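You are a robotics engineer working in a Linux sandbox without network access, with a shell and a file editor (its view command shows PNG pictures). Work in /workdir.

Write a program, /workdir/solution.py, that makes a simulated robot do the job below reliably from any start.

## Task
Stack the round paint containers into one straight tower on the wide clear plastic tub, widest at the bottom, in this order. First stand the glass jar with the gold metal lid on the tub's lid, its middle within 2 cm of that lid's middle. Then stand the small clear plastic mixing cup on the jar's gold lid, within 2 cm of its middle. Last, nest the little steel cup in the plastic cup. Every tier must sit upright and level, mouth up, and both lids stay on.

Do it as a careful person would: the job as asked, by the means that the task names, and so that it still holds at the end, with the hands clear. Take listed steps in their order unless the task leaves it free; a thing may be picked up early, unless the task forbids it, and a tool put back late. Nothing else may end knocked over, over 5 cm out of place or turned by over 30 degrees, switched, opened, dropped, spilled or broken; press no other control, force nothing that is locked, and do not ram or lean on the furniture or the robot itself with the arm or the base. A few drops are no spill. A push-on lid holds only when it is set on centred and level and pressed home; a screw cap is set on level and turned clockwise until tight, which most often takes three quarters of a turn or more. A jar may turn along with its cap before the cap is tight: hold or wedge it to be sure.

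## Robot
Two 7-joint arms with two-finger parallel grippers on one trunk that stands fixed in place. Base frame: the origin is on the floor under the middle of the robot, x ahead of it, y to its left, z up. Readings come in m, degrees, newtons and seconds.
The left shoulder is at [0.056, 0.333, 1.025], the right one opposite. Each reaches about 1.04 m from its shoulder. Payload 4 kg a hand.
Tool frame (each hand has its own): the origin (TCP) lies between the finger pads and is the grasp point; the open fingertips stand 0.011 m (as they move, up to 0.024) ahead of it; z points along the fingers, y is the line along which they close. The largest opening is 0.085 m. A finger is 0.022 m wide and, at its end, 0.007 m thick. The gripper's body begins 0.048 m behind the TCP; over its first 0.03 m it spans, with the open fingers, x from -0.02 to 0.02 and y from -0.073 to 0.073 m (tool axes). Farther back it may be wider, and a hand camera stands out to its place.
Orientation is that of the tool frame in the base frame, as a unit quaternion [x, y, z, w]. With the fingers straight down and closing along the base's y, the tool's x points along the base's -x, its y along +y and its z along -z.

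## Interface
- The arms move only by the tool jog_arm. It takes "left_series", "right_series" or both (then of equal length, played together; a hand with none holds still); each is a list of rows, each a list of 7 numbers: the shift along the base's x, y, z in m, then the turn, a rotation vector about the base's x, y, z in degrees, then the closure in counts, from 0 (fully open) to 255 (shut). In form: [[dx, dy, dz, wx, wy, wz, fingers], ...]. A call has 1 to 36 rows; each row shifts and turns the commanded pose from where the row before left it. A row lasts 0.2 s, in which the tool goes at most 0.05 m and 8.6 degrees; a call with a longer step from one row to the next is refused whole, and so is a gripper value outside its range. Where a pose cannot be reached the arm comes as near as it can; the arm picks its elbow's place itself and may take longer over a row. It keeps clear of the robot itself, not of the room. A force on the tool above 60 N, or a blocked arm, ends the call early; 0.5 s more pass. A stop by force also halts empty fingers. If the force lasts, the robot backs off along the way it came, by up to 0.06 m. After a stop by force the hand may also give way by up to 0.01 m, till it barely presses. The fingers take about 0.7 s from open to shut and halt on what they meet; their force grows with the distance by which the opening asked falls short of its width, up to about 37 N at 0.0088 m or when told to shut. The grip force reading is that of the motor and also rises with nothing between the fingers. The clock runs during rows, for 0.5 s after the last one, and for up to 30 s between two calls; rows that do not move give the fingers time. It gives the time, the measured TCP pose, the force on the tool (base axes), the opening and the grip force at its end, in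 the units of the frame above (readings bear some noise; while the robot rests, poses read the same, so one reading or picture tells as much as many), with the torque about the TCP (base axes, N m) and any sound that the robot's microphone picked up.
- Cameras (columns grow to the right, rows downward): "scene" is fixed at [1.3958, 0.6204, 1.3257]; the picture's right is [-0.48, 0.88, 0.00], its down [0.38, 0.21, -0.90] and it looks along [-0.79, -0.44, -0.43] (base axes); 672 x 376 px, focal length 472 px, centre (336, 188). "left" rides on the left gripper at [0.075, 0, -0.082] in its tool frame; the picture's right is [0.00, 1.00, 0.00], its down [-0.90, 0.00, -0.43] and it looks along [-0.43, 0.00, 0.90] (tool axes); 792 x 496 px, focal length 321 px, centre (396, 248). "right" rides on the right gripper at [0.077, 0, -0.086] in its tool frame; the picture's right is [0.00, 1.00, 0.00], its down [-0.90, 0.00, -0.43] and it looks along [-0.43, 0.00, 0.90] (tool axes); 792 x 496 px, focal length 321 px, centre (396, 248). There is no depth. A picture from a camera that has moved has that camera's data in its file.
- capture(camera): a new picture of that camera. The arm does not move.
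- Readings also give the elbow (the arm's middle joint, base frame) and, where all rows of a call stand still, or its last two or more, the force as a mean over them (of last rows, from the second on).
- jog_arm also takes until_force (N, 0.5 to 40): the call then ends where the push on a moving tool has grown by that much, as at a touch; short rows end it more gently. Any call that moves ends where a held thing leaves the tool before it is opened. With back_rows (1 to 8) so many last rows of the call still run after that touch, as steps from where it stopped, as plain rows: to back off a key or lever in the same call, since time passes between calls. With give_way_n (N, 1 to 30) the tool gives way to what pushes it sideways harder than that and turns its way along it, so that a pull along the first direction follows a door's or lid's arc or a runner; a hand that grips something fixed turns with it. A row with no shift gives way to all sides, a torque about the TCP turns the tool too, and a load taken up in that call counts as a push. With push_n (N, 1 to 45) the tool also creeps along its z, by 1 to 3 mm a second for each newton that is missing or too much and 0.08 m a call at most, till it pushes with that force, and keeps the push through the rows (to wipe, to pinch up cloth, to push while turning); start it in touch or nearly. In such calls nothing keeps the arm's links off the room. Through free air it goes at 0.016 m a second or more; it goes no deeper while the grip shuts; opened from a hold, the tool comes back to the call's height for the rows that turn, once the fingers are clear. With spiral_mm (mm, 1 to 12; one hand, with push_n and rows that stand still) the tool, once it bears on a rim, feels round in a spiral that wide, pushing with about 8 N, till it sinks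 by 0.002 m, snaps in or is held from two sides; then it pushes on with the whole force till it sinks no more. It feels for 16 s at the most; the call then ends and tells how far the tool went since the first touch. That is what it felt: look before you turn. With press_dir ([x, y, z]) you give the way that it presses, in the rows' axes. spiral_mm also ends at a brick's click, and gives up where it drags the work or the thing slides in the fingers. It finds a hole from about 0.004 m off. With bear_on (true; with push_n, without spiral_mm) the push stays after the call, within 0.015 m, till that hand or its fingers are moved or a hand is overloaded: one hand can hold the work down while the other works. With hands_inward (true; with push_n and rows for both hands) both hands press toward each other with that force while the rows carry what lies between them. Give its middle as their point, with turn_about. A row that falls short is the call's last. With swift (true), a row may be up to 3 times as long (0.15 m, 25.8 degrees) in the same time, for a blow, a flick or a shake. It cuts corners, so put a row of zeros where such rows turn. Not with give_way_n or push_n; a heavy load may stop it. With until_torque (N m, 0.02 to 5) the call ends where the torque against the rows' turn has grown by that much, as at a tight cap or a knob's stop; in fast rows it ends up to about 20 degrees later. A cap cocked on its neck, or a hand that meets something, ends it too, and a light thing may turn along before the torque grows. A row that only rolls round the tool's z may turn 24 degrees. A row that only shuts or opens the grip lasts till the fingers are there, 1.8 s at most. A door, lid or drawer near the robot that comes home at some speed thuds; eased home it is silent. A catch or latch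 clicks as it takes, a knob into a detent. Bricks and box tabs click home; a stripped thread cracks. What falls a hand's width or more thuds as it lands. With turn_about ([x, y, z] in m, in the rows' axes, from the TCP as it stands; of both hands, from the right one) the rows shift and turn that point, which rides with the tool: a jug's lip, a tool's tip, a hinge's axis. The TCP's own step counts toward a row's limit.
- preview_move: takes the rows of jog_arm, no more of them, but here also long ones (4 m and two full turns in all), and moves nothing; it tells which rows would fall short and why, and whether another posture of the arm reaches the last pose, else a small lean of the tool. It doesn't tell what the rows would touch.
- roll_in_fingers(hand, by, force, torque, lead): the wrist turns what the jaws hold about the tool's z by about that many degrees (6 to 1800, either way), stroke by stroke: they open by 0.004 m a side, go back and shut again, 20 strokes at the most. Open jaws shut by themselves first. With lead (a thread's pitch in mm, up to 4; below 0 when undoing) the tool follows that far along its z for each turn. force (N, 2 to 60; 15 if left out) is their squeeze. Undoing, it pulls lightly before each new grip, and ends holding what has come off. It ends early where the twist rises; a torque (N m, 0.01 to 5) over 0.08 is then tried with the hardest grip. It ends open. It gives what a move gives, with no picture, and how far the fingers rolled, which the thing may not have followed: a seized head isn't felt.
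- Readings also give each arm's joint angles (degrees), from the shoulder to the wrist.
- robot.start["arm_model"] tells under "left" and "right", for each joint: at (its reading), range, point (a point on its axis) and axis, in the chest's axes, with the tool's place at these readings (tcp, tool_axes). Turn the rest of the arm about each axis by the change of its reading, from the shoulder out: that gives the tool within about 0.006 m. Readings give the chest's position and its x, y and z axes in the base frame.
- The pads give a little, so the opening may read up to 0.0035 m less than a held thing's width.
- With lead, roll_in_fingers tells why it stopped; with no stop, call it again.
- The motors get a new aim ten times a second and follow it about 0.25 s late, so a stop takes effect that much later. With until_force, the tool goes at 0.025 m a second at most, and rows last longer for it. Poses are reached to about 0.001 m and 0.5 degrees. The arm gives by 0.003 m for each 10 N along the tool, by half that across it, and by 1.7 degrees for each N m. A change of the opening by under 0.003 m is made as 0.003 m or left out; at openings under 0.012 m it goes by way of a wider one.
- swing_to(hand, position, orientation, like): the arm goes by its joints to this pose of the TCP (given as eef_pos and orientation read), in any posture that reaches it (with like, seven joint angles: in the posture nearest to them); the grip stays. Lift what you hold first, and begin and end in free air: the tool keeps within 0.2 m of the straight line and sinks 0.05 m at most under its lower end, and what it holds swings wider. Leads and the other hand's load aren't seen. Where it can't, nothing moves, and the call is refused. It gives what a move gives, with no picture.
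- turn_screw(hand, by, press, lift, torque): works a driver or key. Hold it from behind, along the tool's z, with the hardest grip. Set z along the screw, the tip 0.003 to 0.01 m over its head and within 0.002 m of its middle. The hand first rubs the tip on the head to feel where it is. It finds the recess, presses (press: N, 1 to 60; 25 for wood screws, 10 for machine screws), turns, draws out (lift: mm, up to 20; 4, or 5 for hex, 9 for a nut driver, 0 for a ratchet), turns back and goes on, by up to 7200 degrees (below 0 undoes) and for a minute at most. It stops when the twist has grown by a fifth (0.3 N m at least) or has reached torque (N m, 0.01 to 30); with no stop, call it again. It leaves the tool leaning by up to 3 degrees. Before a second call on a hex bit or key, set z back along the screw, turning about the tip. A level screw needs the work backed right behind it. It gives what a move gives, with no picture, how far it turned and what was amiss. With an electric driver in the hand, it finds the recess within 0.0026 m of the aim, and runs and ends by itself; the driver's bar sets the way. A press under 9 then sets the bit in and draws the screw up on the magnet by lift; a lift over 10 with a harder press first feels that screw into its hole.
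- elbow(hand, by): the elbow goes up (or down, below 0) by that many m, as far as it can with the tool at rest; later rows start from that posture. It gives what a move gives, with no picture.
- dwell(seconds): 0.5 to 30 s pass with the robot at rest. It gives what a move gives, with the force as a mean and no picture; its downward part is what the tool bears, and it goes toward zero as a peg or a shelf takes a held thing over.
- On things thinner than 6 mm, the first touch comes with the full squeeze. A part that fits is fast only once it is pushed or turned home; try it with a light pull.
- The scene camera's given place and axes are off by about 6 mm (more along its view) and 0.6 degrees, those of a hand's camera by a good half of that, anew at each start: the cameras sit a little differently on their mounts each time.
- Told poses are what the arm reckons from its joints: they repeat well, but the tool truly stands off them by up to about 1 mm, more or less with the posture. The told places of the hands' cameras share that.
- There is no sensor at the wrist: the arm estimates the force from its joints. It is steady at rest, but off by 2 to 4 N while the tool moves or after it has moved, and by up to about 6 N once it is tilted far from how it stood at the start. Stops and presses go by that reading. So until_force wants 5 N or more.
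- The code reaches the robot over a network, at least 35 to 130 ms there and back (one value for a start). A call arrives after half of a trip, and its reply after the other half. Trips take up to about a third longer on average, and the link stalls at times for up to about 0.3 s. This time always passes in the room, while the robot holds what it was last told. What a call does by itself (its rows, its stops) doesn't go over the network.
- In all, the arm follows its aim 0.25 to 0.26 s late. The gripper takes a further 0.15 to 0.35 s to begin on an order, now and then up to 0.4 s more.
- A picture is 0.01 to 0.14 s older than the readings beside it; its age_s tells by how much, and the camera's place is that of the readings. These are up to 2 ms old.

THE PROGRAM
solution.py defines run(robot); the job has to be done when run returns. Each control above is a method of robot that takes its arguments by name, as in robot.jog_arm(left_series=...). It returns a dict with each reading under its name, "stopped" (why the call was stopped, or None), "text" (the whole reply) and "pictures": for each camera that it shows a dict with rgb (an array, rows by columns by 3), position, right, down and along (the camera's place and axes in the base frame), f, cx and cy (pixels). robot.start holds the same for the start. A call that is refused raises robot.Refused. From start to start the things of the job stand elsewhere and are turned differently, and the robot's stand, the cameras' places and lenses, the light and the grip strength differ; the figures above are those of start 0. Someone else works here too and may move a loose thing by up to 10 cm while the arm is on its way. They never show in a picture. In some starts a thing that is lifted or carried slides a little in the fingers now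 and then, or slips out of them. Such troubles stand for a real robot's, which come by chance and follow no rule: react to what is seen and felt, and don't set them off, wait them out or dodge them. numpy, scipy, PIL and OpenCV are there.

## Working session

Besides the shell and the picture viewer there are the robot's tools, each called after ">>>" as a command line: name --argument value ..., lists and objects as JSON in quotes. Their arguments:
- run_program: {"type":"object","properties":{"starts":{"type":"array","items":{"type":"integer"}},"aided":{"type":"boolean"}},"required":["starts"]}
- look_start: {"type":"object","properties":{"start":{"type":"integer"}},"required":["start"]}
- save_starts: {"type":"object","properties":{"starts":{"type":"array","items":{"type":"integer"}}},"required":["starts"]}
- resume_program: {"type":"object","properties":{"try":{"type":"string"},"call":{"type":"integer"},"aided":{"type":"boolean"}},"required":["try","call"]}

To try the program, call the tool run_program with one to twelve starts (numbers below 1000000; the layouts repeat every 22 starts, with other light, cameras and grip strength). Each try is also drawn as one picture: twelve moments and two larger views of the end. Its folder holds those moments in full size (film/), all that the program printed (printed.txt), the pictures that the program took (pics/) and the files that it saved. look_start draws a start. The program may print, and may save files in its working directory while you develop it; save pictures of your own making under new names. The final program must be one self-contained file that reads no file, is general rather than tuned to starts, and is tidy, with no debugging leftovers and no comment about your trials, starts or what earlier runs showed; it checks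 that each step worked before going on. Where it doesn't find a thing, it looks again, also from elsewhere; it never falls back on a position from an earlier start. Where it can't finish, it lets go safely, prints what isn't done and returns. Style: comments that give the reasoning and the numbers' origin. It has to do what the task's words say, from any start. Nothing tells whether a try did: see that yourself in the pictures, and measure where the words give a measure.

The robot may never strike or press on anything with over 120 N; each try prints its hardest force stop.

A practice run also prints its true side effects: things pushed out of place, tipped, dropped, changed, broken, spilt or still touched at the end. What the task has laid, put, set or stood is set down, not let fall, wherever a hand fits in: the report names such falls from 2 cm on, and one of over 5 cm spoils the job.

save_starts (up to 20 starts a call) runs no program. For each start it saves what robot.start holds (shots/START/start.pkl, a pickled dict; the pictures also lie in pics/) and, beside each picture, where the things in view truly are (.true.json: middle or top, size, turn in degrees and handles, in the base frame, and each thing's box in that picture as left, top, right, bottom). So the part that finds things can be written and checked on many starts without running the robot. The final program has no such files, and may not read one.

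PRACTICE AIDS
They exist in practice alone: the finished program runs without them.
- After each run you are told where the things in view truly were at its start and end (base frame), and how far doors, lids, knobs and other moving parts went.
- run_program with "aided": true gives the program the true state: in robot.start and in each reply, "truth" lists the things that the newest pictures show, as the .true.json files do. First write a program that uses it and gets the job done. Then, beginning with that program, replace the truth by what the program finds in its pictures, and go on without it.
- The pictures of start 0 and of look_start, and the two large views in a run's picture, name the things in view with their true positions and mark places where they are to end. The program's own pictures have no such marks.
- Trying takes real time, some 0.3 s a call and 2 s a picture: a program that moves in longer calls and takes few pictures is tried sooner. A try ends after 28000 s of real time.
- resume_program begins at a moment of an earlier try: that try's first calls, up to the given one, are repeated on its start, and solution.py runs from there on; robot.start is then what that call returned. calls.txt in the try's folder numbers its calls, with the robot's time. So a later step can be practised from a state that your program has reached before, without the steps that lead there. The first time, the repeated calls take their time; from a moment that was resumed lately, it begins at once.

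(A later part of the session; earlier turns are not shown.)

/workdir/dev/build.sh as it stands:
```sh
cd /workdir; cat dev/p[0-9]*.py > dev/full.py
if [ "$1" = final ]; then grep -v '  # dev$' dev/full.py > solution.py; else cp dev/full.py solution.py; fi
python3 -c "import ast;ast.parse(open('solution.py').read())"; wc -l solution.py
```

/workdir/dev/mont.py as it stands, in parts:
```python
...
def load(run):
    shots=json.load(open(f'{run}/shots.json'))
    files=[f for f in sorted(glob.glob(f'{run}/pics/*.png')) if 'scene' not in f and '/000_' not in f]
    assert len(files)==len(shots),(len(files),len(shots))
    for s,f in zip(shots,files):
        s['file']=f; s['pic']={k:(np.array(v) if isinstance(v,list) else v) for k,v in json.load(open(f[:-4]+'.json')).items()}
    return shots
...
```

>>> run_program --starts '[26,38,47,54,121,139,148,224,227,234,237,32]' --aided true

```text
start 26: the program ran to its end; ended at 210 s after 111 calls; force stops 0; side effects: waste jar tipped; picture: runs/038_start26/film.png
truly, at the start (base frame, m): waste paint jar middle [0.72, -0.179, 0.85], turned -31.0 degrees; rinsing tub's lid middle [0.624, 0.088, 0.887], turned -43.0 degrees; plastic mixing cup middle [0.724, 0.225, 0.821], turned -152.0 degrees; waste jar's lid middle [0.72, -0.179, 0.897], turned -31.0 degrees; small steel mixing cup middle [0.94, 0.118, 0.81], turned 138.0 degrees; rinsing tub middle [0.624, 0.088, 0.843], turned -43.0 degrees
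truly, at the end (base frame, m): waste paint jar middle [0.789, -0.24, 0.836], turned 46.0 degrees; rinsing tub's lid middle [0.624, 0.088, 0.887], turned -43.0 degrees; plastic mixing cup middle [0.724, 0.225, 0.821], turned -152.0 degrees; waste jar's lid middle [0.823, -0.273, 0.836], turned 46.0 degrees; small steel mixing cup middle [0.94, 0.118, 0.81], turned 138.0 degrees; china pot of red paint middle [0.84, -0.04, 0.815], turned -90.0 degrees; airbrush stand middle [0.94, -0.22, 0.867], turned -90.0 degrees; clean stirring stick middle [0.925, -0.08, 0.801], turned -94.0 degrees; sponge middle [0.85, -0.39, 0.816]; clean stirring stick middle [0.941, -0.082, 0.801], turned -91.0 degrees; clean stirring stick middle [0.957, -0.084, 0.801], turned -88.0 degrees; rinsing tub middle [0.624, 0.088, 0.843], turned -43.0 degrees; clean stirring stick middle [0.973, -0.086, 0.801], turned -85.0 degrees; open jar of water middle [1.04, -0.41, 0.842], turned -90.0 degrees
15 cycles 3 losses

start 38: the program ran to its end; ended at 134 s after 70 calls; force stops 0; side effects: waste jar tipped; waste jar was dropped, not set down; picture: runs/038_start38/film.png
truly, at the start (base frame, m): waste paint jar middle [0.804, -0.203, 0.85], turned 50.0 degrees; rinsing tub's lid middle [0.773, 0.103, 0.887], turned 165.0 degrees; plastic mixing cup middle [0.623, 0.314, 0.821], turned 128.0 degrees; waste jar's lid middle [0.804, -0.203, 0.897], turned 50.0 degrees; small steel mixing cup middle [0.873, 0.338, 0.81], turned -80.0 degrees
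truly, at the end (base frame, m): waste paint jar middle [0.854, -0.121, 0.836], turned -29.0 degrees; rinsing tub's lid middle [0.773, 0.103, 0.887], turned 165.0 degrees; plastic mixing cup middle [0.623, 0.314, 0.821], turned 128.0 degrees; waste jar's lid middle [0.877, -0.08, 0.836], turned -29.0 degrees; small steel mixing cup middle [0.873, 0.338, 0.81], turned -80.0 degrees; airbrush stand middle [0.94, -0.22, 0.867], turned -90.0 degrees; china pot of red paint middle [0.84, -0.04, 0.815], turned -90.0 degrees; sponge middle [0.85, -0.39, 0.816]; clean stirring stick middle [0.925, -0.08, 0.801], turned -94.0 degrees; clean stirring stick middle [0.941, -0.082, 0.801], turned -91.0 degrees; clean stirring stick middle [0.957, -0.084, 0.801], turned -88.0 degrees; clean stirring stick middle [0.973, -0.086, 0.801], turned -85.0 degrees; open jar of water middle [1.04, -0.41, 0.842], turned -90.0 degrees; rinsing tub middle [0.773, 0.103, 0.843], turned 165.0 degrees; wiping rag middle [0.893, -0.585, 0.812], its own corners [[0.818, -0.514, 0.803], [0.815, -0.523, 0.809], [0.805, -0.53, 0.814], [0.826, -0.513, 0.82]], 27% lying open
10 cycles 1 losses

start 47: the program ran to its end; ended at 100 s after 53 calls; force stops 0; side effects: waste jar tipped; picture: runs/038_start47/film.png
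truly, at the start (base frame, m): waste paint jar middle [0.81, -0.239, 0.85], turned -25.0 degrees; rinsing tub's lid middle [0.719, -0.002, 0.887], turned 81.0 degrees; plastic mixing cup middle [0.596, 0.101, 0.821], turned -33.0 degrees; waste jar's lid middle [0.81, -0.239, 0.897], turned -25.0 degrees; small steel mixing cup middle [0.676, -0.102, 0.81], turned 87.0 degrees; rinsing tub middle [0.719, -0.002, 0.843], turned 81.0 degrees
truly, at the end (base frame, m): waste paint jar middle [0.867, -0.153, 0.836], turned -51.0 degrees; rinsing tub's lid middle [0.719, -0.002, 0.887], turned 81.0 degrees; plastic mixing cup middle [0.596, 0.101, 0.821], turned -33.0 degrees; waste jar's lid middle [0.903, -0.123, 0.836], turned -51.0 degrees; small steel mixing cup middle [0.676, -0.102, 0.81], turned 87.0 degrees; airbrush stand middle [0.94, -0.27, 0.867], turned -90.0 degrees; china pot of red paint middle [0.84, -0.09, 0.815], turned -90.0 degrees; clean stirring stick middle [0.935, -0.123, 0.801], turned -94.0 degrees; clean stirring stick middle [0.945, -0.131, 0.801], turned -93.0 degrees; clean stirring stick middle [0.958, -0.134, 0.801], turned -90.0 degrees; sponge middle [0.85, -0.44, 0.816]; clean stirring stick middle [0.973, -0.136, 0.801], turned -85.0 degrees; rinsing tub middle [0.719, -0.002, 0.843], turned 81.0 degrees; open jar of water middle [1.04, -0.46, 0.842], turned -90.0 degrees; air hose middle [1.126, -0.015, 0.827]; wiping rag middle [0.893, -0.635, 0.812], its own corners [[0.818, -0.564, 0.803], [0.815, -0.573, 0.809], [0.805, -0.579, 0.814], [0.826, -0.563, 0.82]], 27% lying open
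7 cycles 1 losses

start 54: the program ran to its end; ended at 100 s after 50 calls; force stops 0; side effects: waste jar tipped; waste jar was dropped, not set down; picture: runs/038_start54/film.png
truly, at the start (base frame, m): waste paint jar middle [0.703, -0.39, 0.85], turned -160.0 degrees; rinsing tub's lid middle [0.714, -0.006, 0.887], turned -20.0 degrees; plastic mixing cup middle [0.769, 0.289, 0.821], turned 176.0 degrees; waste jar's lid middle [0.703, -0.39, 0.897], turned -160.0 degrees; small steel mixing cup middle [0.942, -0.25, 0.81], turned -171.0 degrees
truly, at the end (base frame, m): waste paint jar middle [0.715, -0.29, 0.836], turned -177.0 degrees; rinsing tub's lid middle [0.714, -0.006, 0.887], turned -20.0 degrees; plastic mixing cup middle [0.769, 0.289, 0.821], turned 176.0 degrees; waste jar's lid middle [0.712, -0.243, 0.836], turned -177.0 degrees; small steel mixing cup middle [0.942, -0.25, 0.81], turned -171.0 degrees; sponge middle [0.95, -0.54, 0.816]; china pot of red paint middle [0.94, -0.19, 0.815], turned -90.0 degrees; airbrush stand middle [1.04, -0.37, 0.867], turned -90.0 degrees; clean stirring stick middle [1.025, -0.23, 0.801], turned -94.0 degrees; rinsing tub middle [0.714, -0.006, 0.843], turned -20.0 degrees; clean stirring stick middle [1.041, -0.232, 0.801], turned -91.0 degrees
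8 cycles 1 losses

start 121: the program ran to its end; ended at 120 s after 63 calls; force stops 0; side effects: waste jar tipped; waste jar was dropped, not set down; picture: runs/038_start121/film.png
truly, at the start (base frame, m): waste paint jar middle [0.688, -0.1, 0.85], turned 67.0 degrees; rinsing tub's lid middle [0.548, 0.001, 0.887], turned -25.0 degrees; plastic mixing cup middle [0.726, 0.109, 0.821], turned 169.0 degrees; waste jar's lid middle [0.688, -0.1, 0.897], turned 67.0 degrees; small steel mixing cup middle [0.725, 0.234, 0.81], turned -10.0 degrees; rinsing tub middle [0.548, 0.001, 0.843], turned -25.0 degrees
truly, at the end (base frame, m): waste paint jar middle [0.635, -0.039, 0.836], turned 56.0 degrees; rinsing tub's lid middle [0.542, 0.004, 0.887], turned -26.0 degrees; plastic mixing cup middle [0.726, 0.109, 0.821], turned 169.0 degrees; waste jar's lid middle [0.596, -0.012, 0.836], turned 56.0 degrees; small steel mixing cup middle [0.725, 0.234, 0.81], turned -10.0 degrees; china pot of red paint middle [0.79, -0.14, 0.815], turned -90.0 degrees; rinsing tub middle [0.542, 0.004, 0.843], turned -26.0 degrees; clean stirring stick middle [0.875, -0.18, 0.801], turned -94.0 degrees; clean stirring stick middle [0.891, -0.182, 0.801], turned -91.0 degrees; clean stirring stick middle [0.907, -0.184, 0.801], turned -88.0 degrees; clean stirring stick middle [0.923, -0.186, 0.801], turned -85.0 degrees; white test panel middle [0.81, 0.16, 0.802], turned -84.0 degrees; airbrush stand middle [0.89, -0.32, 0.867], turned -90.0 degrees; air hose middle [1.076, -0.065, 0.827]; sponge middle [0.8, -0.49, 0.816]
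9 cycles 1 losses

start 139: the program ran to its end; ended at 212 s after 106 calls; force stops 0; side effects: waste jar tipped; picture: runs/038_start139/film.png
truly, at the start (base frame, m): waste paint jar middle [0.679, -0.239, 0.85], turned -37.0 degrees; rinsing tub's lid middle [0.708, 0.177, 0.887], turned 148.0 degrees; plastic mixing cup middle [0.776, 0.489, 0.821], turned 142.0 degrees; waste jar's lid middle [0.679, -0.239, 0.897], turned -37.0 degrees; small steel mixing cup middle [0.711, 0.328, 0.81], turned -131.0 degrees
truly, at the end (base frame, m): waste paint jar middle [0.784, -0.28, 0.836], turned -107.0 degrees; rinsing tub's lid middle [0.708, 0.177, 0.887], turned 148.0 degrees; plastic mixing cup middle [0.776, 0.489, 0.821], turned 142.0 degrees; waste jar's lid middle [0.829, -0.294, 0.836], turned -107.0 degrees; small steel mixing cup middle [0.711, 0.328, 0.81], turned -131.0 degrees; sponge middle [0.9, -0.34, 0.816]; airbrush stand middle [0.99, -0.17, 0.867], turned -90.0 degrees; china pot of red paint middle [0.89, 0.01, 0.815], turned -90.0 degrees; clean stirring stick middle [0.975, -0.03, 0.801], turned -94.0 degrees; clean stirring stick middle [0.991, -0.032, 0.801], turned -91.0 degrees; clean stirring stick middle [1.007, -0.034, 0.801], turned -88.0 degrees; wiping rag middle [0.943, -0.535, 0.812], its own corners [[0.868, -0.464, 0.803], [0.865, -0.473, 0.809], [0.855, -0.479, 0.814], [0.876, -0.463, 0.82]], 27% lying open; clean stirring stick middle [1.023, -0.036, 0.801], turned -85.0 degrees
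14 cycles 3 losses

start 148: the program ran to its end; ended at 166 s after 89 calls; force stops 0; side effects: waste jar tipped; waste jar was dropped, not set down; picture: runs/038_start148/film.png
truly, at the start (base frame, m): waste paint jar middle [0.804, -0.203, 0.85], turned 50.0 degrees; rinsing tub's lid middle [0.773, 0.103, 0.887], turned 165.0 degrees; plastic mixing cup middle [0.623, 0.314, 0.821], turned 128.0 degrees; waste jar's lid middle [0.804, -0.203, 0.897], turned 50.0 degrees; small steel mixing cup middle [0.873, 0.338, 0.81], turned -80.0 degrees
truly, at the end (base frame, m): waste paint jar middle [0.868, -0.281, 0.835], turned 34.0 degrees; rinsing tub's lid middle [0.773, 0.103, 0.887], turned 165.0 degrees; plastic mixing cup middle [0.623, 0.314, 0.821], turned 128.0 degrees; waste jar's lid middle [0.895, -0.32, 0.835], turned 34.0 degrees; small steel mixing cup middle [0.873, 0.338, 0.81], turned -80.0 degrees; airbrush stand middle [0.941, -0.221, 0.867], turned -89.0 degrees; china pot of red paint middle [0.84, -0.04, 0.815], turned -90.0 degrees; clean stirring stick middle [0.925, -0.08, 0.801], turned -94.0 degrees; sponge middle [0.849, -0.392, 0.816]; clean stirring stick middle [0.941, -0.082, 0.801], turned -91.0 degrees; clean stirring stick middle [0.957, -0.084, 0.801], turned -88.0 degrees; clean stirring stick middle [0.973, -0.086, 0.801], turned -85.0 degrees; rinsing tub middle [0.773, 0.103, 0.843], turned 165.0 degrees; open jar of water middle [1.04, -0.41, 0.842], turned -90.0 degrees; air hose middle [1.126, 0.035, 0.827]
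13 cycles 1 losses

start 224: the program ran to its end; ended at 166 s after 89 calls; force stops 0; side effects: none; picture: runs/038_start224/film.png
truly, at the start (base frame, m): waste paint jar middle [0.72, -0.179, 0.85], turned -31.0 degrees; rinsing tub's lid middle [0.624, 0.088, 0.887], turned -43.0 degrees; plastic mixing cup middle [0.724, 0.225, 0.821], turned -152.0 degrees; waste jar's lid middle [0.72, -0.179, 0.897], turned -31.0 degrees; small steel mixing cup middle [0.94, 0.118, 0.81], turned 138.0 degrees; rinsing tub middle [0.624, 0.088, 0.843], turned -43.0 degrees
truly, at the end (base frame, m): waste paint jar middle [0.727, -0.185, 0.85], turned -39.0 degrees; rinsing tub's lid middle [0.624, 0.088, 0.887], turned -43.0 degrees; plastic mixing cup middle [0.724, 0.225, 0.821], turned -152.0 degrees; waste jar's lid middle [0.727, -0.185, 0.897], turned -39.0 degrees; small steel mixing cup middle [0.94, 0.118, 0.81], turned 138.0 degrees; china pot of red paint middle [0.84, -0.04, 0.815], turned -90.0 degrees; airbrush stand middle [0.94, -0.22, 0.867], turned -90.0 degrees; clean stirring stick middle [0.925, -0.08, 0.801], turned -94.0 degrees; sponge middle [0.85, -0.39, 0.816]; clean stirring stick middle [0.941, -0.082, 0.801], turned -91.0 degrees; clean stirring stick middle [0.957, -0.084, 0.801], turned -88.0 degrees; clean stirring stick middle [0.973, -0.086, 0.801], turned -85.0 degrees; rinsing tub middle [0.624, 0.088, 0.843], turned -43.0 degrees; wiping rag middle [0.893, -0.585, 0.812], its own corners [[0.818, -0.514, 0.803], [0.815, -0.523, 0.809], [0.805, -0.53, 0.814], [0.826, -0.513, 0.82]], 27% lying open
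the right arm's move ended early (out of reach)
11 cycles 2 losses

start 227: the program ran to its end; ended at 52 s after 20 calls; force stops 0; side effects: waste jar tipped; picture: runs/038_start227/film.png
truly, at the start (base frame, m): waste paint jar middle [0.679, -0.239, 0.85], turned -37.0 degrees; rinsing tub's lid middle [0.708, 0.177, 0.887], turned 147.0 degrees; plastic mixing cup middle [0.776, 0.489, 0.821], turned 141.0 degrees; waste jar's lid middle [0.679, -0.239, 0.897], turned -37.0 degrees; small steel mixing cup middle [0.711, 0.328, 0.81], turned -131.0 degrees
truly, at the end (base frame, m): waste paint jar middle [0.766, -0.284, 0.836], turned -119.0 degrees; rinsing tub's lid middle [0.708, 0.177, 0.887], turned 147.0 degrees; plastic mixing cup middle [0.776, 0.489, 0.821], turned 141.0 degrees; waste jar's lid middle [0.807, -0.307, 0.836], turned -119.0 degrees; small steel mixing cup middle [0.711, 0.328, 0.81], turned -131.0 degrees; sponge middle [0.9, -0.34, 0.816]; airbrush stand middle [0.99, -0.17, 0.867], turned -90.0 degrees; china pot of red paint middle [0.89, 0.01, 0.815], turned -90.0 degrees; clean stirring stick middle [0.975, -0.03, 0.801], turned -94.0 degrees; clean stirring stick middle [0.991, -0.032, 0.801], turned -91.0 degrees; clean stirring stick middle [1.007, -0.034, 0.801], turned -88.0 degrees; wiping rag middle [0.943, -0.535, 0.812], its own corners [[0.868, -0.464, 0.803], [0.865, -0.473, 0.809], [0.855, -0.48, 0.814], [0.876, -0.463, 0.82]], 27% lying open
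2 cycles 1 losses

start 234: the program ran to its end; ended at 155 s after 86 calls; force stops 0; side effects: waste jar tipped; picture: runs/038_start234/film.png
truly, at the start (base frame, m): waste paint jar middle [0.733, -0.192, 0.85], turned 151.0 degrees; rinsing tub's lid middle [0.581, -0.094, 0.887], turned 40.0 degrees; plastic mixing cup middle [0.688, 0.191, 0.821], turned -128.0 degrees; waste jar's lid middle [0.733, -0.192, 0.897], turned 151.0 degrees; small steel mixing cup middle [0.895, -0.024, 0.81], turned 153.0 degrees; rinsing tub middle [0.581, -0.094, 0.843], turned 40.0 degrees
truly, at the end (base frame, m): waste paint jar middle [0.816, -0.249, 0.836], turned 56.0 degrees; rinsing tub's lid middle [0.581, -0.094, 0.887], turned 40.0 degrees; plastic mixing cup middle [0.688, 0.191, 0.821], turned -128.0 degrees; waste jar's lid middle [0.855, -0.276, 0.836], turned 56.0 degrees; small steel mixing cup middle [0.895, -0.024, 0.81], turned 153.0 degrees; china pot of red paint middle [0.84, -0.14, 0.815], turned -90.0 degrees; rinsing tub middle [0.581, -0.094, 0.843], turned 40.0 degrees; clean stirring stick middle [0.925, -0.18, 0.801], turned -94.0 degrees; clean stirring stick middle [0.941, -0.182, 0.801], turned -91.0 degrees; clean stirring stick middle [0.957, -0.184, 0.801], turned -88.0 degrees; airbrush stand middle [0.94, -0.32, 0.867], turned -90.0 degrees; clean stirring stick middle [0.973, -0.186, 0.801], turned -85.0 degrees; sponge middle [0.85, -0.49, 0.816]; white test panel middle [0.86, 0.16, 0.802], turned -84.0 degrees
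13 cycles 1 losses

start 237: the program ran to its end; ended at 210 s after 119 calls; force stops 0; side effects: waste jar tipped; waste jar was dropped, not set down; picture: runs/038_start237/film.png
truly, at the start (base frame, m): waste paint jar middle [0.653, -0.252, 0.85], turned -114.0 degrees; rinsing tub's lid middle [0.643, -0.101, 0.887], turned -106.0 degrees; plastic mixing cup middle [0.557, 0.005, 0.821], turned 145.0 degrees; waste jar's lid middle [0.653, -0.252, 0.897], turned -114.0 degrees; small steel mixing cup middle [0.687, 0.155, 0.81], turned 76.0 degrees; rinsing tub middle [0.643, -0.101, 0.843], turned -106.0 degrees
truly, at the end (base frame, m): waste paint jar middle [0.674, -0.352, 0.836], turned -175.0 degrees; rinsing tub's lid middle [0.643, -0.101, 0.887], turned -106.0 degrees; plastic mixing cup middle [0.557, 0.005, 0.821], turned 145.0 degrees; waste jar's lid middle [0.678, -0.399, 0.836], turned -175.0 degrees; small steel mixing cup middle [0.687, 0.155, 0.81], turned 76.0 degrees; rinsing tub middle [0.643, -0.101, 0.843], turned -106.0 degrees; china pot of red paint middle [0.79, -0.14, 0.815], turned -90.0 degrees; clean stirring stick middle [0.875, -0.18, 0.801], turned -94.0 degrees; airbrush stand middle [0.89, -0.32, 0.867], turned -90.0 degrees; clean stirring stick middle [0.891, -0.182, 0.801], turned -91.0 degrees; sponge middle [0.8, -0.49, 0.816]; clean stirring stick middle [0.907, -0.184, 0.801], turned -88.0 degrees; clean stirring stick middle [0.923, -0.186, 0.801], turned -85.0 degrees
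18 cycles 2 losses

start 32: the program ran to its end; ended at 226 s after 134 calls; force stops 0; side effects: waste jar tipped; waste jar was dropped, not set down; picture: runs/038_start32/film.png
truly, at the start (base frame, m): waste paint jar middle [0.703, -0.39, 0.85], turned -160.0 degrees; rinsing tub's lid middle [0.714, -0.006, 0.887], turned -21.0 degrees; plastic mixing cup middle [0.769, 0.289, 0.821], turned 176.0 degrees; waste jar's lid middle [0.703, -0.39, 0.897], turned -160.0 degrees; small steel mixing cup middle [0.942, -0.25, 0.81], turned -171.0 degrees
truly, at the end (base frame, m): waste paint jar middle [0.799, -0.416, 0.836], turned -107.0 degrees; rinsing tub's lid middle [0.714, -0.006, 0.887], turned -21.0 degrees; plastic mixing cup middle [0.769, 0.289, 0.821], turned 176.0 degrees; waste jar's lid middle [0.844, -0.429, 0.836], turned -107.0 degrees; small steel mixing cup middle [0.942, -0.25, 0.81], turned -171.0 degrees; sponge middle [0.95, -0.54, 0.816]; china pot of red paint middle [0.94, -0.19, 0.815], turned -90.0 degrees; airbrush stand middle [1.04, -0.37, 0.867], turned -90.0 degrees; clean stirring stick middle [1.025, -0.23, 0.801], turned -94.0 degrees; rinsing tub middle [0.714, -0.006, 0.843], turned -21.0 degrees; clean stirring stick middle [1.041, -0.232, 0.801], turned -91.0 degrees; clean stirring stick middle [1.057, -0.234, 0.801], turned -88.0 degrees
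18 cycles 2 losses
```

```bash
cd /workdir; for r in runs/038*; do echo "$r: $(grep -c ok $r/jar.txt) ok; slides: $(awk '$3=="ok" && $4>4 {printf "%s:%s/%s ", $1,$4,$5}' $r/jar.txt)"; grep LOST $r/jar.txt; done
```

```text
runs/038_start121: 8 ok; slides: 0.066:6/2 
0.066 18.7 LOST h0.12 tilt90 -35,-79 -35,-79 -35,-79 -35,-79 -35,-79 -35,-79
runs/038_start139: 11 ok; slides: 0.05:23/0 
0.05 40.5 LOST h0.13 tilt0 2,1 4,-8 4,-8 4,-8 4,-8 4,-8
0.066 20.2 LOST h0.01 tilt0 3,0 3,0 3,0 3,0 3,0 3,0
0.066 20.4 LOST h0.14 tilt90 80,51 80,51 80,51 80,51 80,51 80,51
runs/038_start148: 12 ok; slides: 0.05:29/1 0.05:5/3 
0.066 15.9 LOST h0.16 tilt91 38,87 44,86 44,86 44,86 44,86 44,86
runs/038_start224: 8 ok; slides: 
0.05 30.5 LOST h0.01 tilt1 2,0 2,0 2,0 2,0 2,0 2,0
0.05 30.9 LOST h0.01 tilt0 3,1 2,0 2,0 2,0 2,0 2,0
runs/038_start227: 1 ok; slides: 
0.05 32.5 LOST h0.14 tilt90 94,-25 94,-25 94,-25 94,-25 94,-25 94,-25
runs/038_start234: 12 ok; slides: 0.066:28/0 
0.066 17.4 LOST h0.15 tilt90 67,66 69,65 69,65 69,65 69,65 69,65
runs/038_start237: 16 ok; slides: 0.05:31/1 0.05:32/0 
0.05 25.8 LOST h0.13 tilt0 -5,38 -2,8 -2,8 -2,8 -2,8 -2,8
0.05 25.9 LOST h0.16 tilt90 -1,96 10,96 10,96 10,96 10,96 10,96
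runs/038_start26: 12 ok; slides: 0.05:5/2 0.05:31/1 
0.05 24.3 LOST h0.11 tilt0 0,-1 0,-1 0,-1 0,-1 0,-1 0,-1
0.066 19.7 LOST h0.01 tilt0 2,0 2,0 2,0 2,0 2,0 2,0
0.066 19.8 LOST h0.16 tilt90 50,76 49,76 49,76 49,76 49,76 49,76
runs/038_start32: 16 ok; slides: 0.066:5/2 0.05:29/0 0.066:28/0 0.066:6/2 
0.066 20.2 LOST h0.17 tilt0 -9,-7 -7,-10 -7,-10 -7,-10 -7,-10 -7,-10
0.05 33.9 LOST h0.17 tilt90 94,23 88,25 88,25 88,25 88,25 88,25
runs/038_start38: 9 ok; slides: 0.05:31/0 0.066:31/0 
0.066 16.9 LOST h0.17 tilt90 64,-78 57,-81 57,-81 57,-81 57,-81 57,-81
runs/038_start47: 6 ok; slides: 0.05:5/3 0.066:5/1 
0.066 19.7 LOST h0.12 tilt90 73,-62 64,-78 64,-78 64,-78 64,-78 64,-78
runs/038_start54: 7 ok; slides: 
0.066 19.7 LOST h0.17 tilt90 -13,-99 0,-97 0,-97 0,-97 0,-97 0,-97
```

```bash
cd /workdir; sh dev/build.sh final; md5sum solution.py dev/final_v2.py; grep -n -E "# dev|log\(|open\(|truth|json|time\." solution.py; grep -n "^JAR\|^STEEL" solution.py; tail -16 solution.py
```

```text
1099 solution.py
03dedd039334c155b0da77848d7f9670  solution.py
03dedd039334c155b0da77848d7f9670  dev/final_v2.py
103:    """A hand camera's picture, with the camera's place and the hand's state at that time."""
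194:        grey = np.log(view.colours(points).sum(2) + 30)
221:    grey = np.log(np.mean([v.rgb.sum(2) for v in views], axis=0) + 30)
275:    gx, gy = np.gradient(cv2.GaussianBlur(np.log(rgb + 25), (0, 0), 1.0), axis=(0, 1))
331:        shown, colour = view.visible(points), np.log(view.colours(points) + 5)
425:    colours = [np.log(view.colours(ends) + 5) for view in views if view.visible(ends).all()]
453:        colour = cv2.GaussianBlur(np.log(view.colours(points) + 25), (0, 0), 1.0)
919:        """Measure how it lies in the fingers now; tell how far it has slid down since last time."""
27:JAR = Kind("jar", 0.036, 0.036, 0.103, (0.0342,), 0.103, 0.085, 0.050)
29:STEEL = Kind("steel cup", 0.0185, 0.010, 0.021, (0.0177,), 0.0, 0.060, 0.031)
        if self.remaining():
            raise Stuck("too many tries went wrong")


def run(robot):
    job = Job(robot)
    try:
        job.build()
    except (Setback, Stuck, robot.Refused) as trouble:
        print(f"stopping: {trouble}")
    try:
        job.recover()
    except (Setback, robot.Refused) as trouble:
        print(f"could not withdraw: {trouble}")
    for kind in job.remaining():
        print(f"not done: the {kind.name} is not on the {BELOW[kind].name}")
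```

>>> run_program --starts '[300,301,302,303,304,305,306,307,308,309,310]'

```text
start 300: the program ran to its end; ended at 206 s after 105 calls; force stops 0; side effects: none; picture: runs/039_start300/film.png
truly, at the start (base frame, m): waste paint jar middle [0.733, -0.192, 0.85], turned 151.0 degrees; rinsing tub's lid middle [0.581, -0.094, 0.887], turned 40.0 degrees; plastic mixing cup middle [0.688, 0.191, 0.821], turned -128.0 degrees; waste jar's lid middle [0.733, -0.192, 0.897], turned 151.0 degrees; small steel mixing cup middle [0.895, -0.024, 0.81], turned 153.0 degrees; rinsing tub middle [0.581, -0.094, 0.843], turned 40.0 degrees
truly, at the end (base frame, m): waste paint jar middle [0.582, -0.094, 0.938], turned 158.0 degrees; rinsing tub's lid middle [0.581, -0.094, 0.887], turned 40.0 degrees; plastic mixing cup middle [0.585, -0.09, 1.012], turned -171.0 degrees; waste jar's lid middle [0.582, -0.094, 0.985], turned 158.0 degrees; small steel mixing cup middle [0.584, -0.09, 1.02], turned 118.0 degrees

start 301: the program ran to its end; ended at 193 s after 100 calls; force stops 0; side effects: none; picture: runs/039_start301/film.png
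truly, at the start (base frame, m): waste paint jar middle [0.718, -0.353, 0.85], turned 54.0 degrees; rinsing tub's lid middle [0.634, 0.09, 0.887], turned 108.0 degrees; plastic mixing cup middle [0.465, 0.012, 0.821], turned 151.0 degrees; waste jar's lid middle [0.718, -0.353, 0.897], turned 54.0 degrees; small steel mixing cup middle [0.766, -0.053, 0.81], turned -110.0 degrees; rinsing tub middle [0.634, 0.09, 0.843], turned 108.0 degrees; white test panel middle [0.76, 0.11, 0.802], turned -84.0 degrees
truly, at the end (base frame, m): waste paint jar middle [0.634, 0.089, 0.938], turned 91.0 degrees; rinsing tub's lid middle [0.634, 0.09, 0.887], turned 108.0 degrees; plastic mixing cup middle [0.633, 0.09, 1.012], turned 163.0 degrees; waste jar's lid middle [0.634, 0.089, 0.985], turned 91.0 degrees; small steel mixing cup middle [0.633, 0.089, 1.02], turned -88.0 degrees; sponge middle [0.75, -0.54, 0.816]; sanding block middle [0.755, 0.59, 0.815], turned -78.0 degrees
truly, parts that move: airbrush trigger slides from 0 (shut) to 2 (open) mm: -0 at the start, -0 to -0 on the way, -0 at the end

start 302: the program ran to its end; ended at 199 s after 106 calls; force stops 0; side effects: none; picture: runs/039_start302/film.png
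truly, at the start (base frame, m): waste paint jar middle [0.804, -0.203, 0.85], turned 50.0 degrees; rinsing tub's lid middle [0.773, 0.103, 0.887], turned 165.0 degrees; plastic mixing cup middle [0.623, 0.314, 0.821], turned 128.0 degrees; waste jar's lid middle [0.804, -0.203, 0.897], turned 50.0 degrees; small steel mixing cup middle [0.873, 0.338, 0.81], turned -80.0 degrees
truly, at the end (base frame, m): waste paint jar middle [0.774, 0.102, 0.938], turned 72.0 degrees; rinsing tub's lid middle [0.773, 0.103, 0.887], turned 165.0 degrees; plastic mixing cup middle [0.774, 0.104, 1.012], turned 107.0 degrees; waste jar's lid middle [0.774, 0.102, 0.985], turned 72.0 degrees; small steel mixing cup middle [0.774, 0.104, 1.024], turned -127.0 degrees
truly, parts that move: airbrush trigger slides from 0 (shut) to 2 (open) mm: -0 at the start, -0 to -0 on the way, -0 at the end

start 303: the program ran to its end; ended at 190 s after 98 calls; force stops 0; side effects: none; picture: runs/039_start303/film.png
truly, at the start (base frame, m): waste paint jar middle [0.653, -0.252, 0.85], turned -114.0 degrees; rinsing tub's lid middle [0.643, -0.101, 0.887], turned -106.0 degrees; plastic mixing cup middle [0.557, 0.005, 0.821], turned 145.0 degrees; waste jar's lid middle [0.653, -0.252, 0.897], turned -114.0 degrees; small steel mixing cup middle [0.687, 0.155, 0.81], turned 76.0 degrees
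truly, at the end (base frame, m): waste paint jar middle [0.644, -0.101, 0.938], turned -110.0 degrees; rinsing tub's lid middle [0.643, -0.101, 0.887], turned -106.0 degrees; plastic mixing cup middle [0.642, -0.105, 1.012], turned 147.0 degrees; waste jar's lid middle [0.644, -0.101, 0.985], turned -110.0 degrees; small steel mixing cup middle [0.641, -0.104, 1.02], turned 76.0 degrees; sponge middle [0.8, -0.49, 0.816]

start 304: the program ran to its end; ended at 193 s after 101 calls; force stops 0; side effects: none; picture: runs/039_start304/film.png
truly, at the start (base frame, m): waste paint jar middle [0.63, -0.369, 0.85], turned -25.0 degrees; rinsing tub's lid middle [0.592, 0.016, 0.887], turned 115.0 degrees; plastic mixing cup middle [0.551, 0.159, 0.821], turned -35.0 degrees; waste jar's lid middle [0.63, -0.369, 0.897], turned -25.0 degrees; small steel mixing cup middle [0.899, 0.046, 0.81], turned -151.0 degrees; rinsing tub middle [0.592, 0.016, 0.843], turned 115.0 degrees
truly, at the end (base frame, m): waste paint jar middle [0.592, 0.015, 0.938], turned 11.0 degrees; rinsing tub's lid middle [0.592, 0.016, 0.887], turned 115.0 degrees; plastic mixing cup middle [0.594, 0.014, 1.012], turned -47.0 degrees; waste jar's lid middle [0.592, 0.015, 0.985], turned 11.0 degrees; small steel mixing cup middle [0.593, 0.014, 1.02], turned -154.0 degrees

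start 305: the program ran to its end; ended at 207 s after 99 calls; force stops 0; side effects: none; picture: runs/039_start305/film.png
truly, at the start (base frame, m): waste paint jar middle [0.727, -0.5, 0.85], turned 155.0 degrees; rinsing tub's lid middle [0.7, -0.024, 0.887], turned 161.0 degrees; plastic mixing cup middle [0.801, 0.004, 0.821], turned -89.0 degrees; waste jar's lid middle [0.727, -0.5, 0.897], turned 155.0 degrees; small steel mixing cup middle [0.769, -0.159, 0.81], turned 129.0 degrees; rinsing tub middle [0.7, -0.024, 0.843], turned 161.0 degrees
truly, at the end (base frame, m): waste paint jar middle [0.7, -0.026, 0.938], turned -165.0 degrees; rinsing tub's lid middle [0.7, -0.024, 0.887], turned 161.0 degrees; plastic mixing cup middle [0.698, -0.026, 1.012], turned -35.0 degrees; waste jar's lid middle [0.7, -0.026, 0.985], turned -165.0 degrees; small steel mixing cup middle [0.698, -0.026, 1.02], turned 109.0 degrees

start 306: the program ran to its end; ended at 195 s after 100 calls; force stops 0; side effects: none; picture: runs/039_start306/film.png
truly, at the start (base frame, m): waste paint jar middle [0.56, -0.274, 0.85], turned -105.0 degrees; rinsing tub's lid middle [0.553, 0.048, 0.887], turned 96.0 degrees; plastic mixing cup middle [0.775, 0.172, 0.821], turned -155.0 degrees; waste jar's lid middle [0.56, -0.274, 0.897], turned -105.0 degrees; small steel mixing cup middle [0.817, 0.026, 0.81], turned 106.0 degrees; rinsing tub middle [0.553, 0.048, 0.843], turned 96.0 degrees
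truly, at the end (base frame, m): waste paint jar middle [0.553, 0.05, 0.938], turned -82.0 degrees; rinsing tub's lid middle [0.553, 0.048, 0.887], turned 96.0 degrees; plastic mixing cup middle [0.552, 0.049, 1.012], turned -177.0 degrees; waste jar's lid middle [0.553, 0.05, 0.985], turned -82.0 degrees; small steel mixing cup middle [0.553, 0.05, 1.02], turned 111.0 degrees; sponge middle [0.75, -0.39, 0.816]; wiping rag middle [0.793, -0.585, 0.812], its own corners [[0.718, -0.514, 0.803], [0.715, -0.523, 0.809], [0.705, -0.529, 0.814], [0.726, -0.513, 0.82]], 27% lying open
truly, parts that move: outlet pressure needle turns from -135 (shut) to 135 (open) degrees: -63 at the start, -63 to -63 on the way, -63 at the end

start 307: the program ran to its end; ended at 192 s after 102 calls; force stops 0; side effects: none; picture: runs/039_start307/film.png
truly, at the start (base frame, m): waste paint jar middle [0.71, -0.261, 0.85], turned 67.0 degrees; rinsing tub's lid middle [0.637, 0.085, 0.887], turned 50.0 degrees; plastic mixing cup middle [0.551, 0.258, 0.821], turned -61.0 degrees; waste jar's lid middle [0.71, -0.261, 0.897], turned 67.0 degrees; small steel mixing cup middle [0.746, 0.237, 0.81], turned 78.0 degrees; rinsing tub middle [0.637, 0.085, 0.843], turned 50.0 degrees
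truly, at the end (base frame, m): waste paint jar middle [0.637, 0.083, 0.938], turned 96.0 degrees; rinsing tub's lid middle [0.637, 0.085, 0.887], turned 50.0 degrees; plastic mixing cup middle [0.635, 0.082, 1.012], turned -78.0 degrees; waste jar's lid middle [0.637, 0.083, 0.985], turned 96.0 degrees; small steel mixing cup middle [0.635, 0.082, 1.019], turned 66.0 degrees

start 308: the program ran to its end; ended at 188 s after 99 calls; force stops 0; side effects: none; picture: runs/039_start308/film.png
truly, at the start (base frame, m): waste paint jar middle [0.616, 0.068, 0.85], turned -111.0 degrees; rinsing tub's lid middle [0.764, 0.06, 0.887], turned -65.0 degrees; plastic mixing cup middle [0.606, 0.447, 0.821], turned 132.0 degrees; waste jar's lid middle [0.616, 0.068, 0.897], turned -111.0 degrees; small steel mixing cup middle [1.001, 0.207, 0.81], turned 122.0 degrees
truly, at the end (base frame, m): waste paint jar middle [0.764, 0.061, 0.938], turned -107.0 degrees; rinsing tub's lid middle [0.764, 0.06, 0.887], turned -65.0 degrees; plastic mixing cup middle [0.764, 0.061, 1.012], turned 99.0 degrees; waste jar's lid middle [0.764, 0.061, 0.985], turned -107.0 degrees; small steel mixing cup middle [0.763, 0.061, 1.02], turned 99.0 degrees
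truly, parts that move: airbrush's paint lever turns from 0 (shut) to 22 (open) degrees: -0 at the start, -0 to -0 on the way, -0 at the end

start 309: the program ran to its end; ended at 253 s after 139 calls; force stops 0; side effects: none; picture: runs/039_start309/film.png
truly, at the start (base frame, m): waste paint jar middle [0.652, -0.165, 0.85], turned -90.0 degrees; rinsing tub's lid middle [0.632, 0.093, 0.887], turned 1.0 degrees; plastic mixing cup middle [0.822, 0.07, 0.821], turned 9.0 degrees; waste jar's lid middle [0.652, -0.165, 0.897], turned -90.0 degrees; small steel mixing cup middle [0.828, -0.028, 0.81], turned 178.0 degrees; rinsing tub middle [0.632, 0.093, 0.843], turned 1.0 degrees
truly, at the end (base frame, m): waste paint jar middle [0.633, 0.095, 0.938], turned -73.0 degrees; rinsing tub's lid middle [0.632, 0.093, 0.887], turned 1.0 degrees; plastic mixing cup middle [0.632, 0.095, 1.012], turned -20.0 degrees; waste jar's lid middle [0.633, 0.095, 0.985], turned -73.0 degrees; small steel mixing cup middle [0.633, 0.094, 1.02], turned 160.0 degrees
the left arm's move ended early (stopped in row 9 (left hand): the held thing left the tool; the commanded pose is now the measured one); trying again

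start 310: the program ran to its end; ended at 231 s after 128 calls; force stops 0; side effects: none; picture: runs/039_start310/film.png
truly, at the start (base frame, m): waste paint jar middle [0.81, -0.359, 0.85], turned 100.0 degrees; rinsing tub's lid middle [0.701, -0.002, 0.887], turned -18.0 degrees; plastic mixing cup middle [0.578, -0.097, 0.821], turned 61.0 degrees; waste jar's lid middle [0.81, -0.359, 0.897], turned 100.0 degrees; small steel mixing cup middle [0.627, 0.111, 0.81], turned -9.0 degrees
truly, at the end (base frame, m): waste paint jar middle [0.703, -0.003, 0.938], turned 135.0 degrees; rinsing tub's lid middle [0.701, -0.002, 0.887], turned -18.0 degrees; plastic mixing cup middle [0.705, -0.009, 1.012], turned 62.0 degrees; waste jar's lid middle [0.703, -0.003, 0.985], turned 135.0 degrees; small steel mixing cup middle [0.706, -0.01, 1.02], turned -10.0 degrees
the jar slid in the fingers; trying again
```

View /workdir/runs/039_start309/film.png

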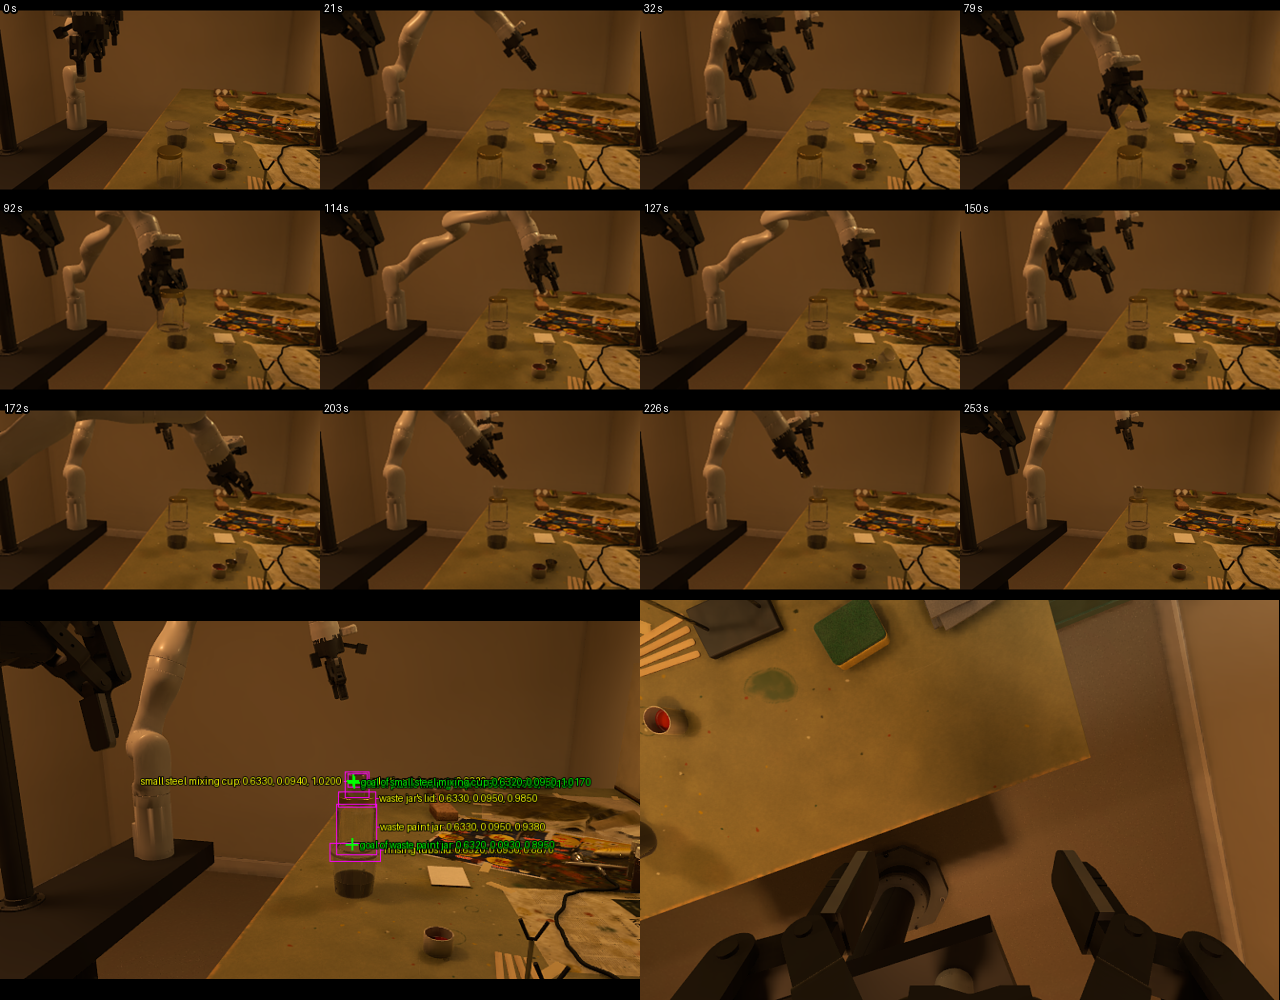

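```bash
cd /workdir; ls runs/039_start302/film | tail -5; ls runs/039_start302/pics | tail -6
```

```text
07_128s.png
08_145s.png
09_165s.png
10_188s.png
11_199s.png
113_left.json
113_left.png
114_left.json
114_left.png
124_left.json
124_left.png
```

```bash
cd /workdir; python3 - <<'EOF'
from PIL import Image
import json, numpy as np
def crop(path, meta, p, half, size):
    m=json.load(open(meta)); d=np.array(p)-m['position']
    u=m['cx']+m['f']*d@m['right']/(d@m['along']); v=m['cy']+m['f']*d@m['down']/(d@m['along'])
    return Image.open(path).convert('RGB').crop((int(u-half),int(v-half),int(u+half),int(v+half))).resize((size,size),Image.LANCZOS)
print(json.load(open('runs/039_start302/pics/124_left.json')).keys())
a=crop('runs/039_start302/pics/124_left.png','runs/039_start302/pics/124_left.json',[0.774,0.104,1.03],80,500)
f=Image.open('runs/039_start302/film.png').convert('RGB').crop((0,600,640,1000)).resize((800,500))
o=Image.new('RGB',(1300,500)); o.paste(a,(0,0)); o.paste(f,(500,0)); o.save('pics/check302.png')
EOF
```

```text
dict_keys(['position', 'right', 'down', 'along', 'f', 'cx', 'cy', 'age_s'])
```

View /workdir/pics/check302.png

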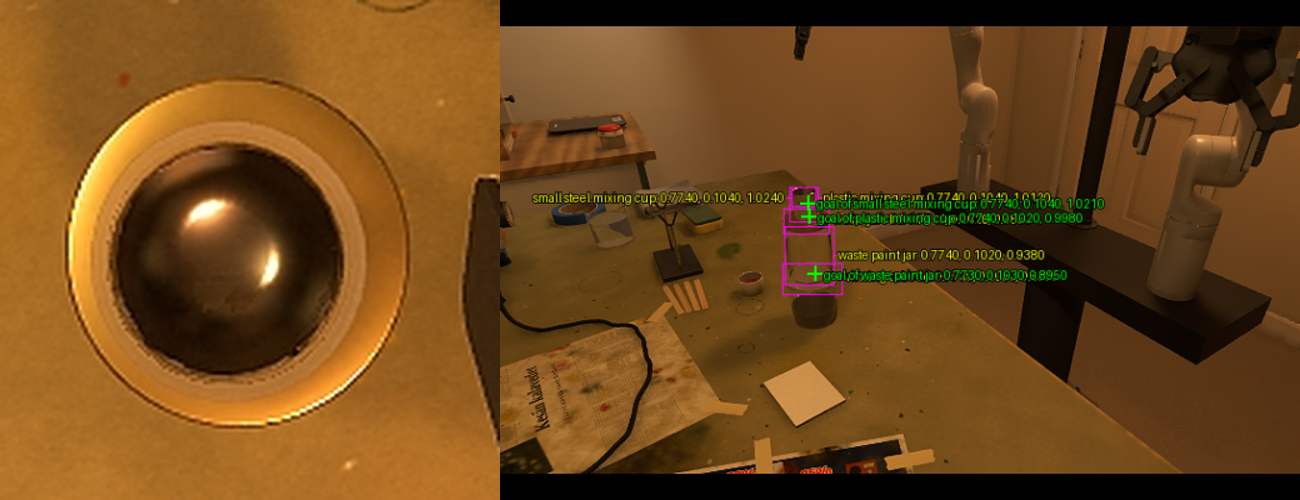

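```bash
cd /workdir; md5sum solution.py runs/039_start310/solution.py runs/031_start220/solution.py; grep -n -i -E "#.*\b(trial|earlier run|practice|debug|todo|dev)\b" solution.py; grep -n -E "^(import|from) |print\(" solution.py; awk 'length>100' solution.py | wc -l; echo; for r in runs/031* runs/032* runs/039*; do [ -s $r/printed.txt ] && echo "${r#runs/}: $(cut -c1-75 $r/printed.txt | uniq -c | tr -s ' ' | tr '\n' '|')"; done
```

```text
03dedd039334c155b0da77848d7f9670  solution.py
03dedd039334c155b0da77848d7f9670  runs/039_start310/solution.py
03dedd039334c155b0da77848d7f9670  runs/031_start220/solution.py
8:import itertools
9:from collections import Counter, namedtuple
11:import cv2
12:import numpy as np
13:from scipy import ndimage
14:from scipy.optimize import least_squares
15:from scipy.spatial.transform import Rotation
729:            print("the jar has fallen over")
1082:                print(f"{setback}; trying again")
1093:        print(f"stopping: {trouble}")
1097:        print(f"could not withdraw: {trouble}")
1099:        print(f"not done: the {kind.name} is not on the {BELOW[kind].name}")
0

031_start224:  1 the right arm's move ended early (stopped in row 6 (right hand): the held t| 1 the jar has fallen over| 1 the left arm's move ended early (stopped in row 4 (left hand): the held thi|
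031_start227:  1 the jar slid in the fingers; trying again| 1 the right arm's move ended early (stopped in row 4 (right hand): the held t|
032_start234:  1 the jar slid in the fingers; trying again| 1 the left arm's move ended early (stopped in row 11 (left hand): the held th| 2 the steel cup is not where it was seen; trying again| 1 stopping: cannot find the steel cup| 1 not done: the steel cup is not on the plastic cup|
032_start235:  1 the jar slid in the fingers; trying again|
032_start237:  3 the jar slid in the fingers; trying again| 1 the right arm's move ended early (stopped in row 6 (right hand): the held t| 2 the steel cup is not where it was seen; trying again| 1 stopping: cannot find the steel cup| 1 not done: the steel cup is not on the plastic cup|
032_start240:  1 the jar slid in the fingers; trying again|
039_start309:  1 the left arm's move ended early (stopped in row 9 (left hand): the held thi|
039_start310:  1 the jar slid in the fingers; trying again|
```

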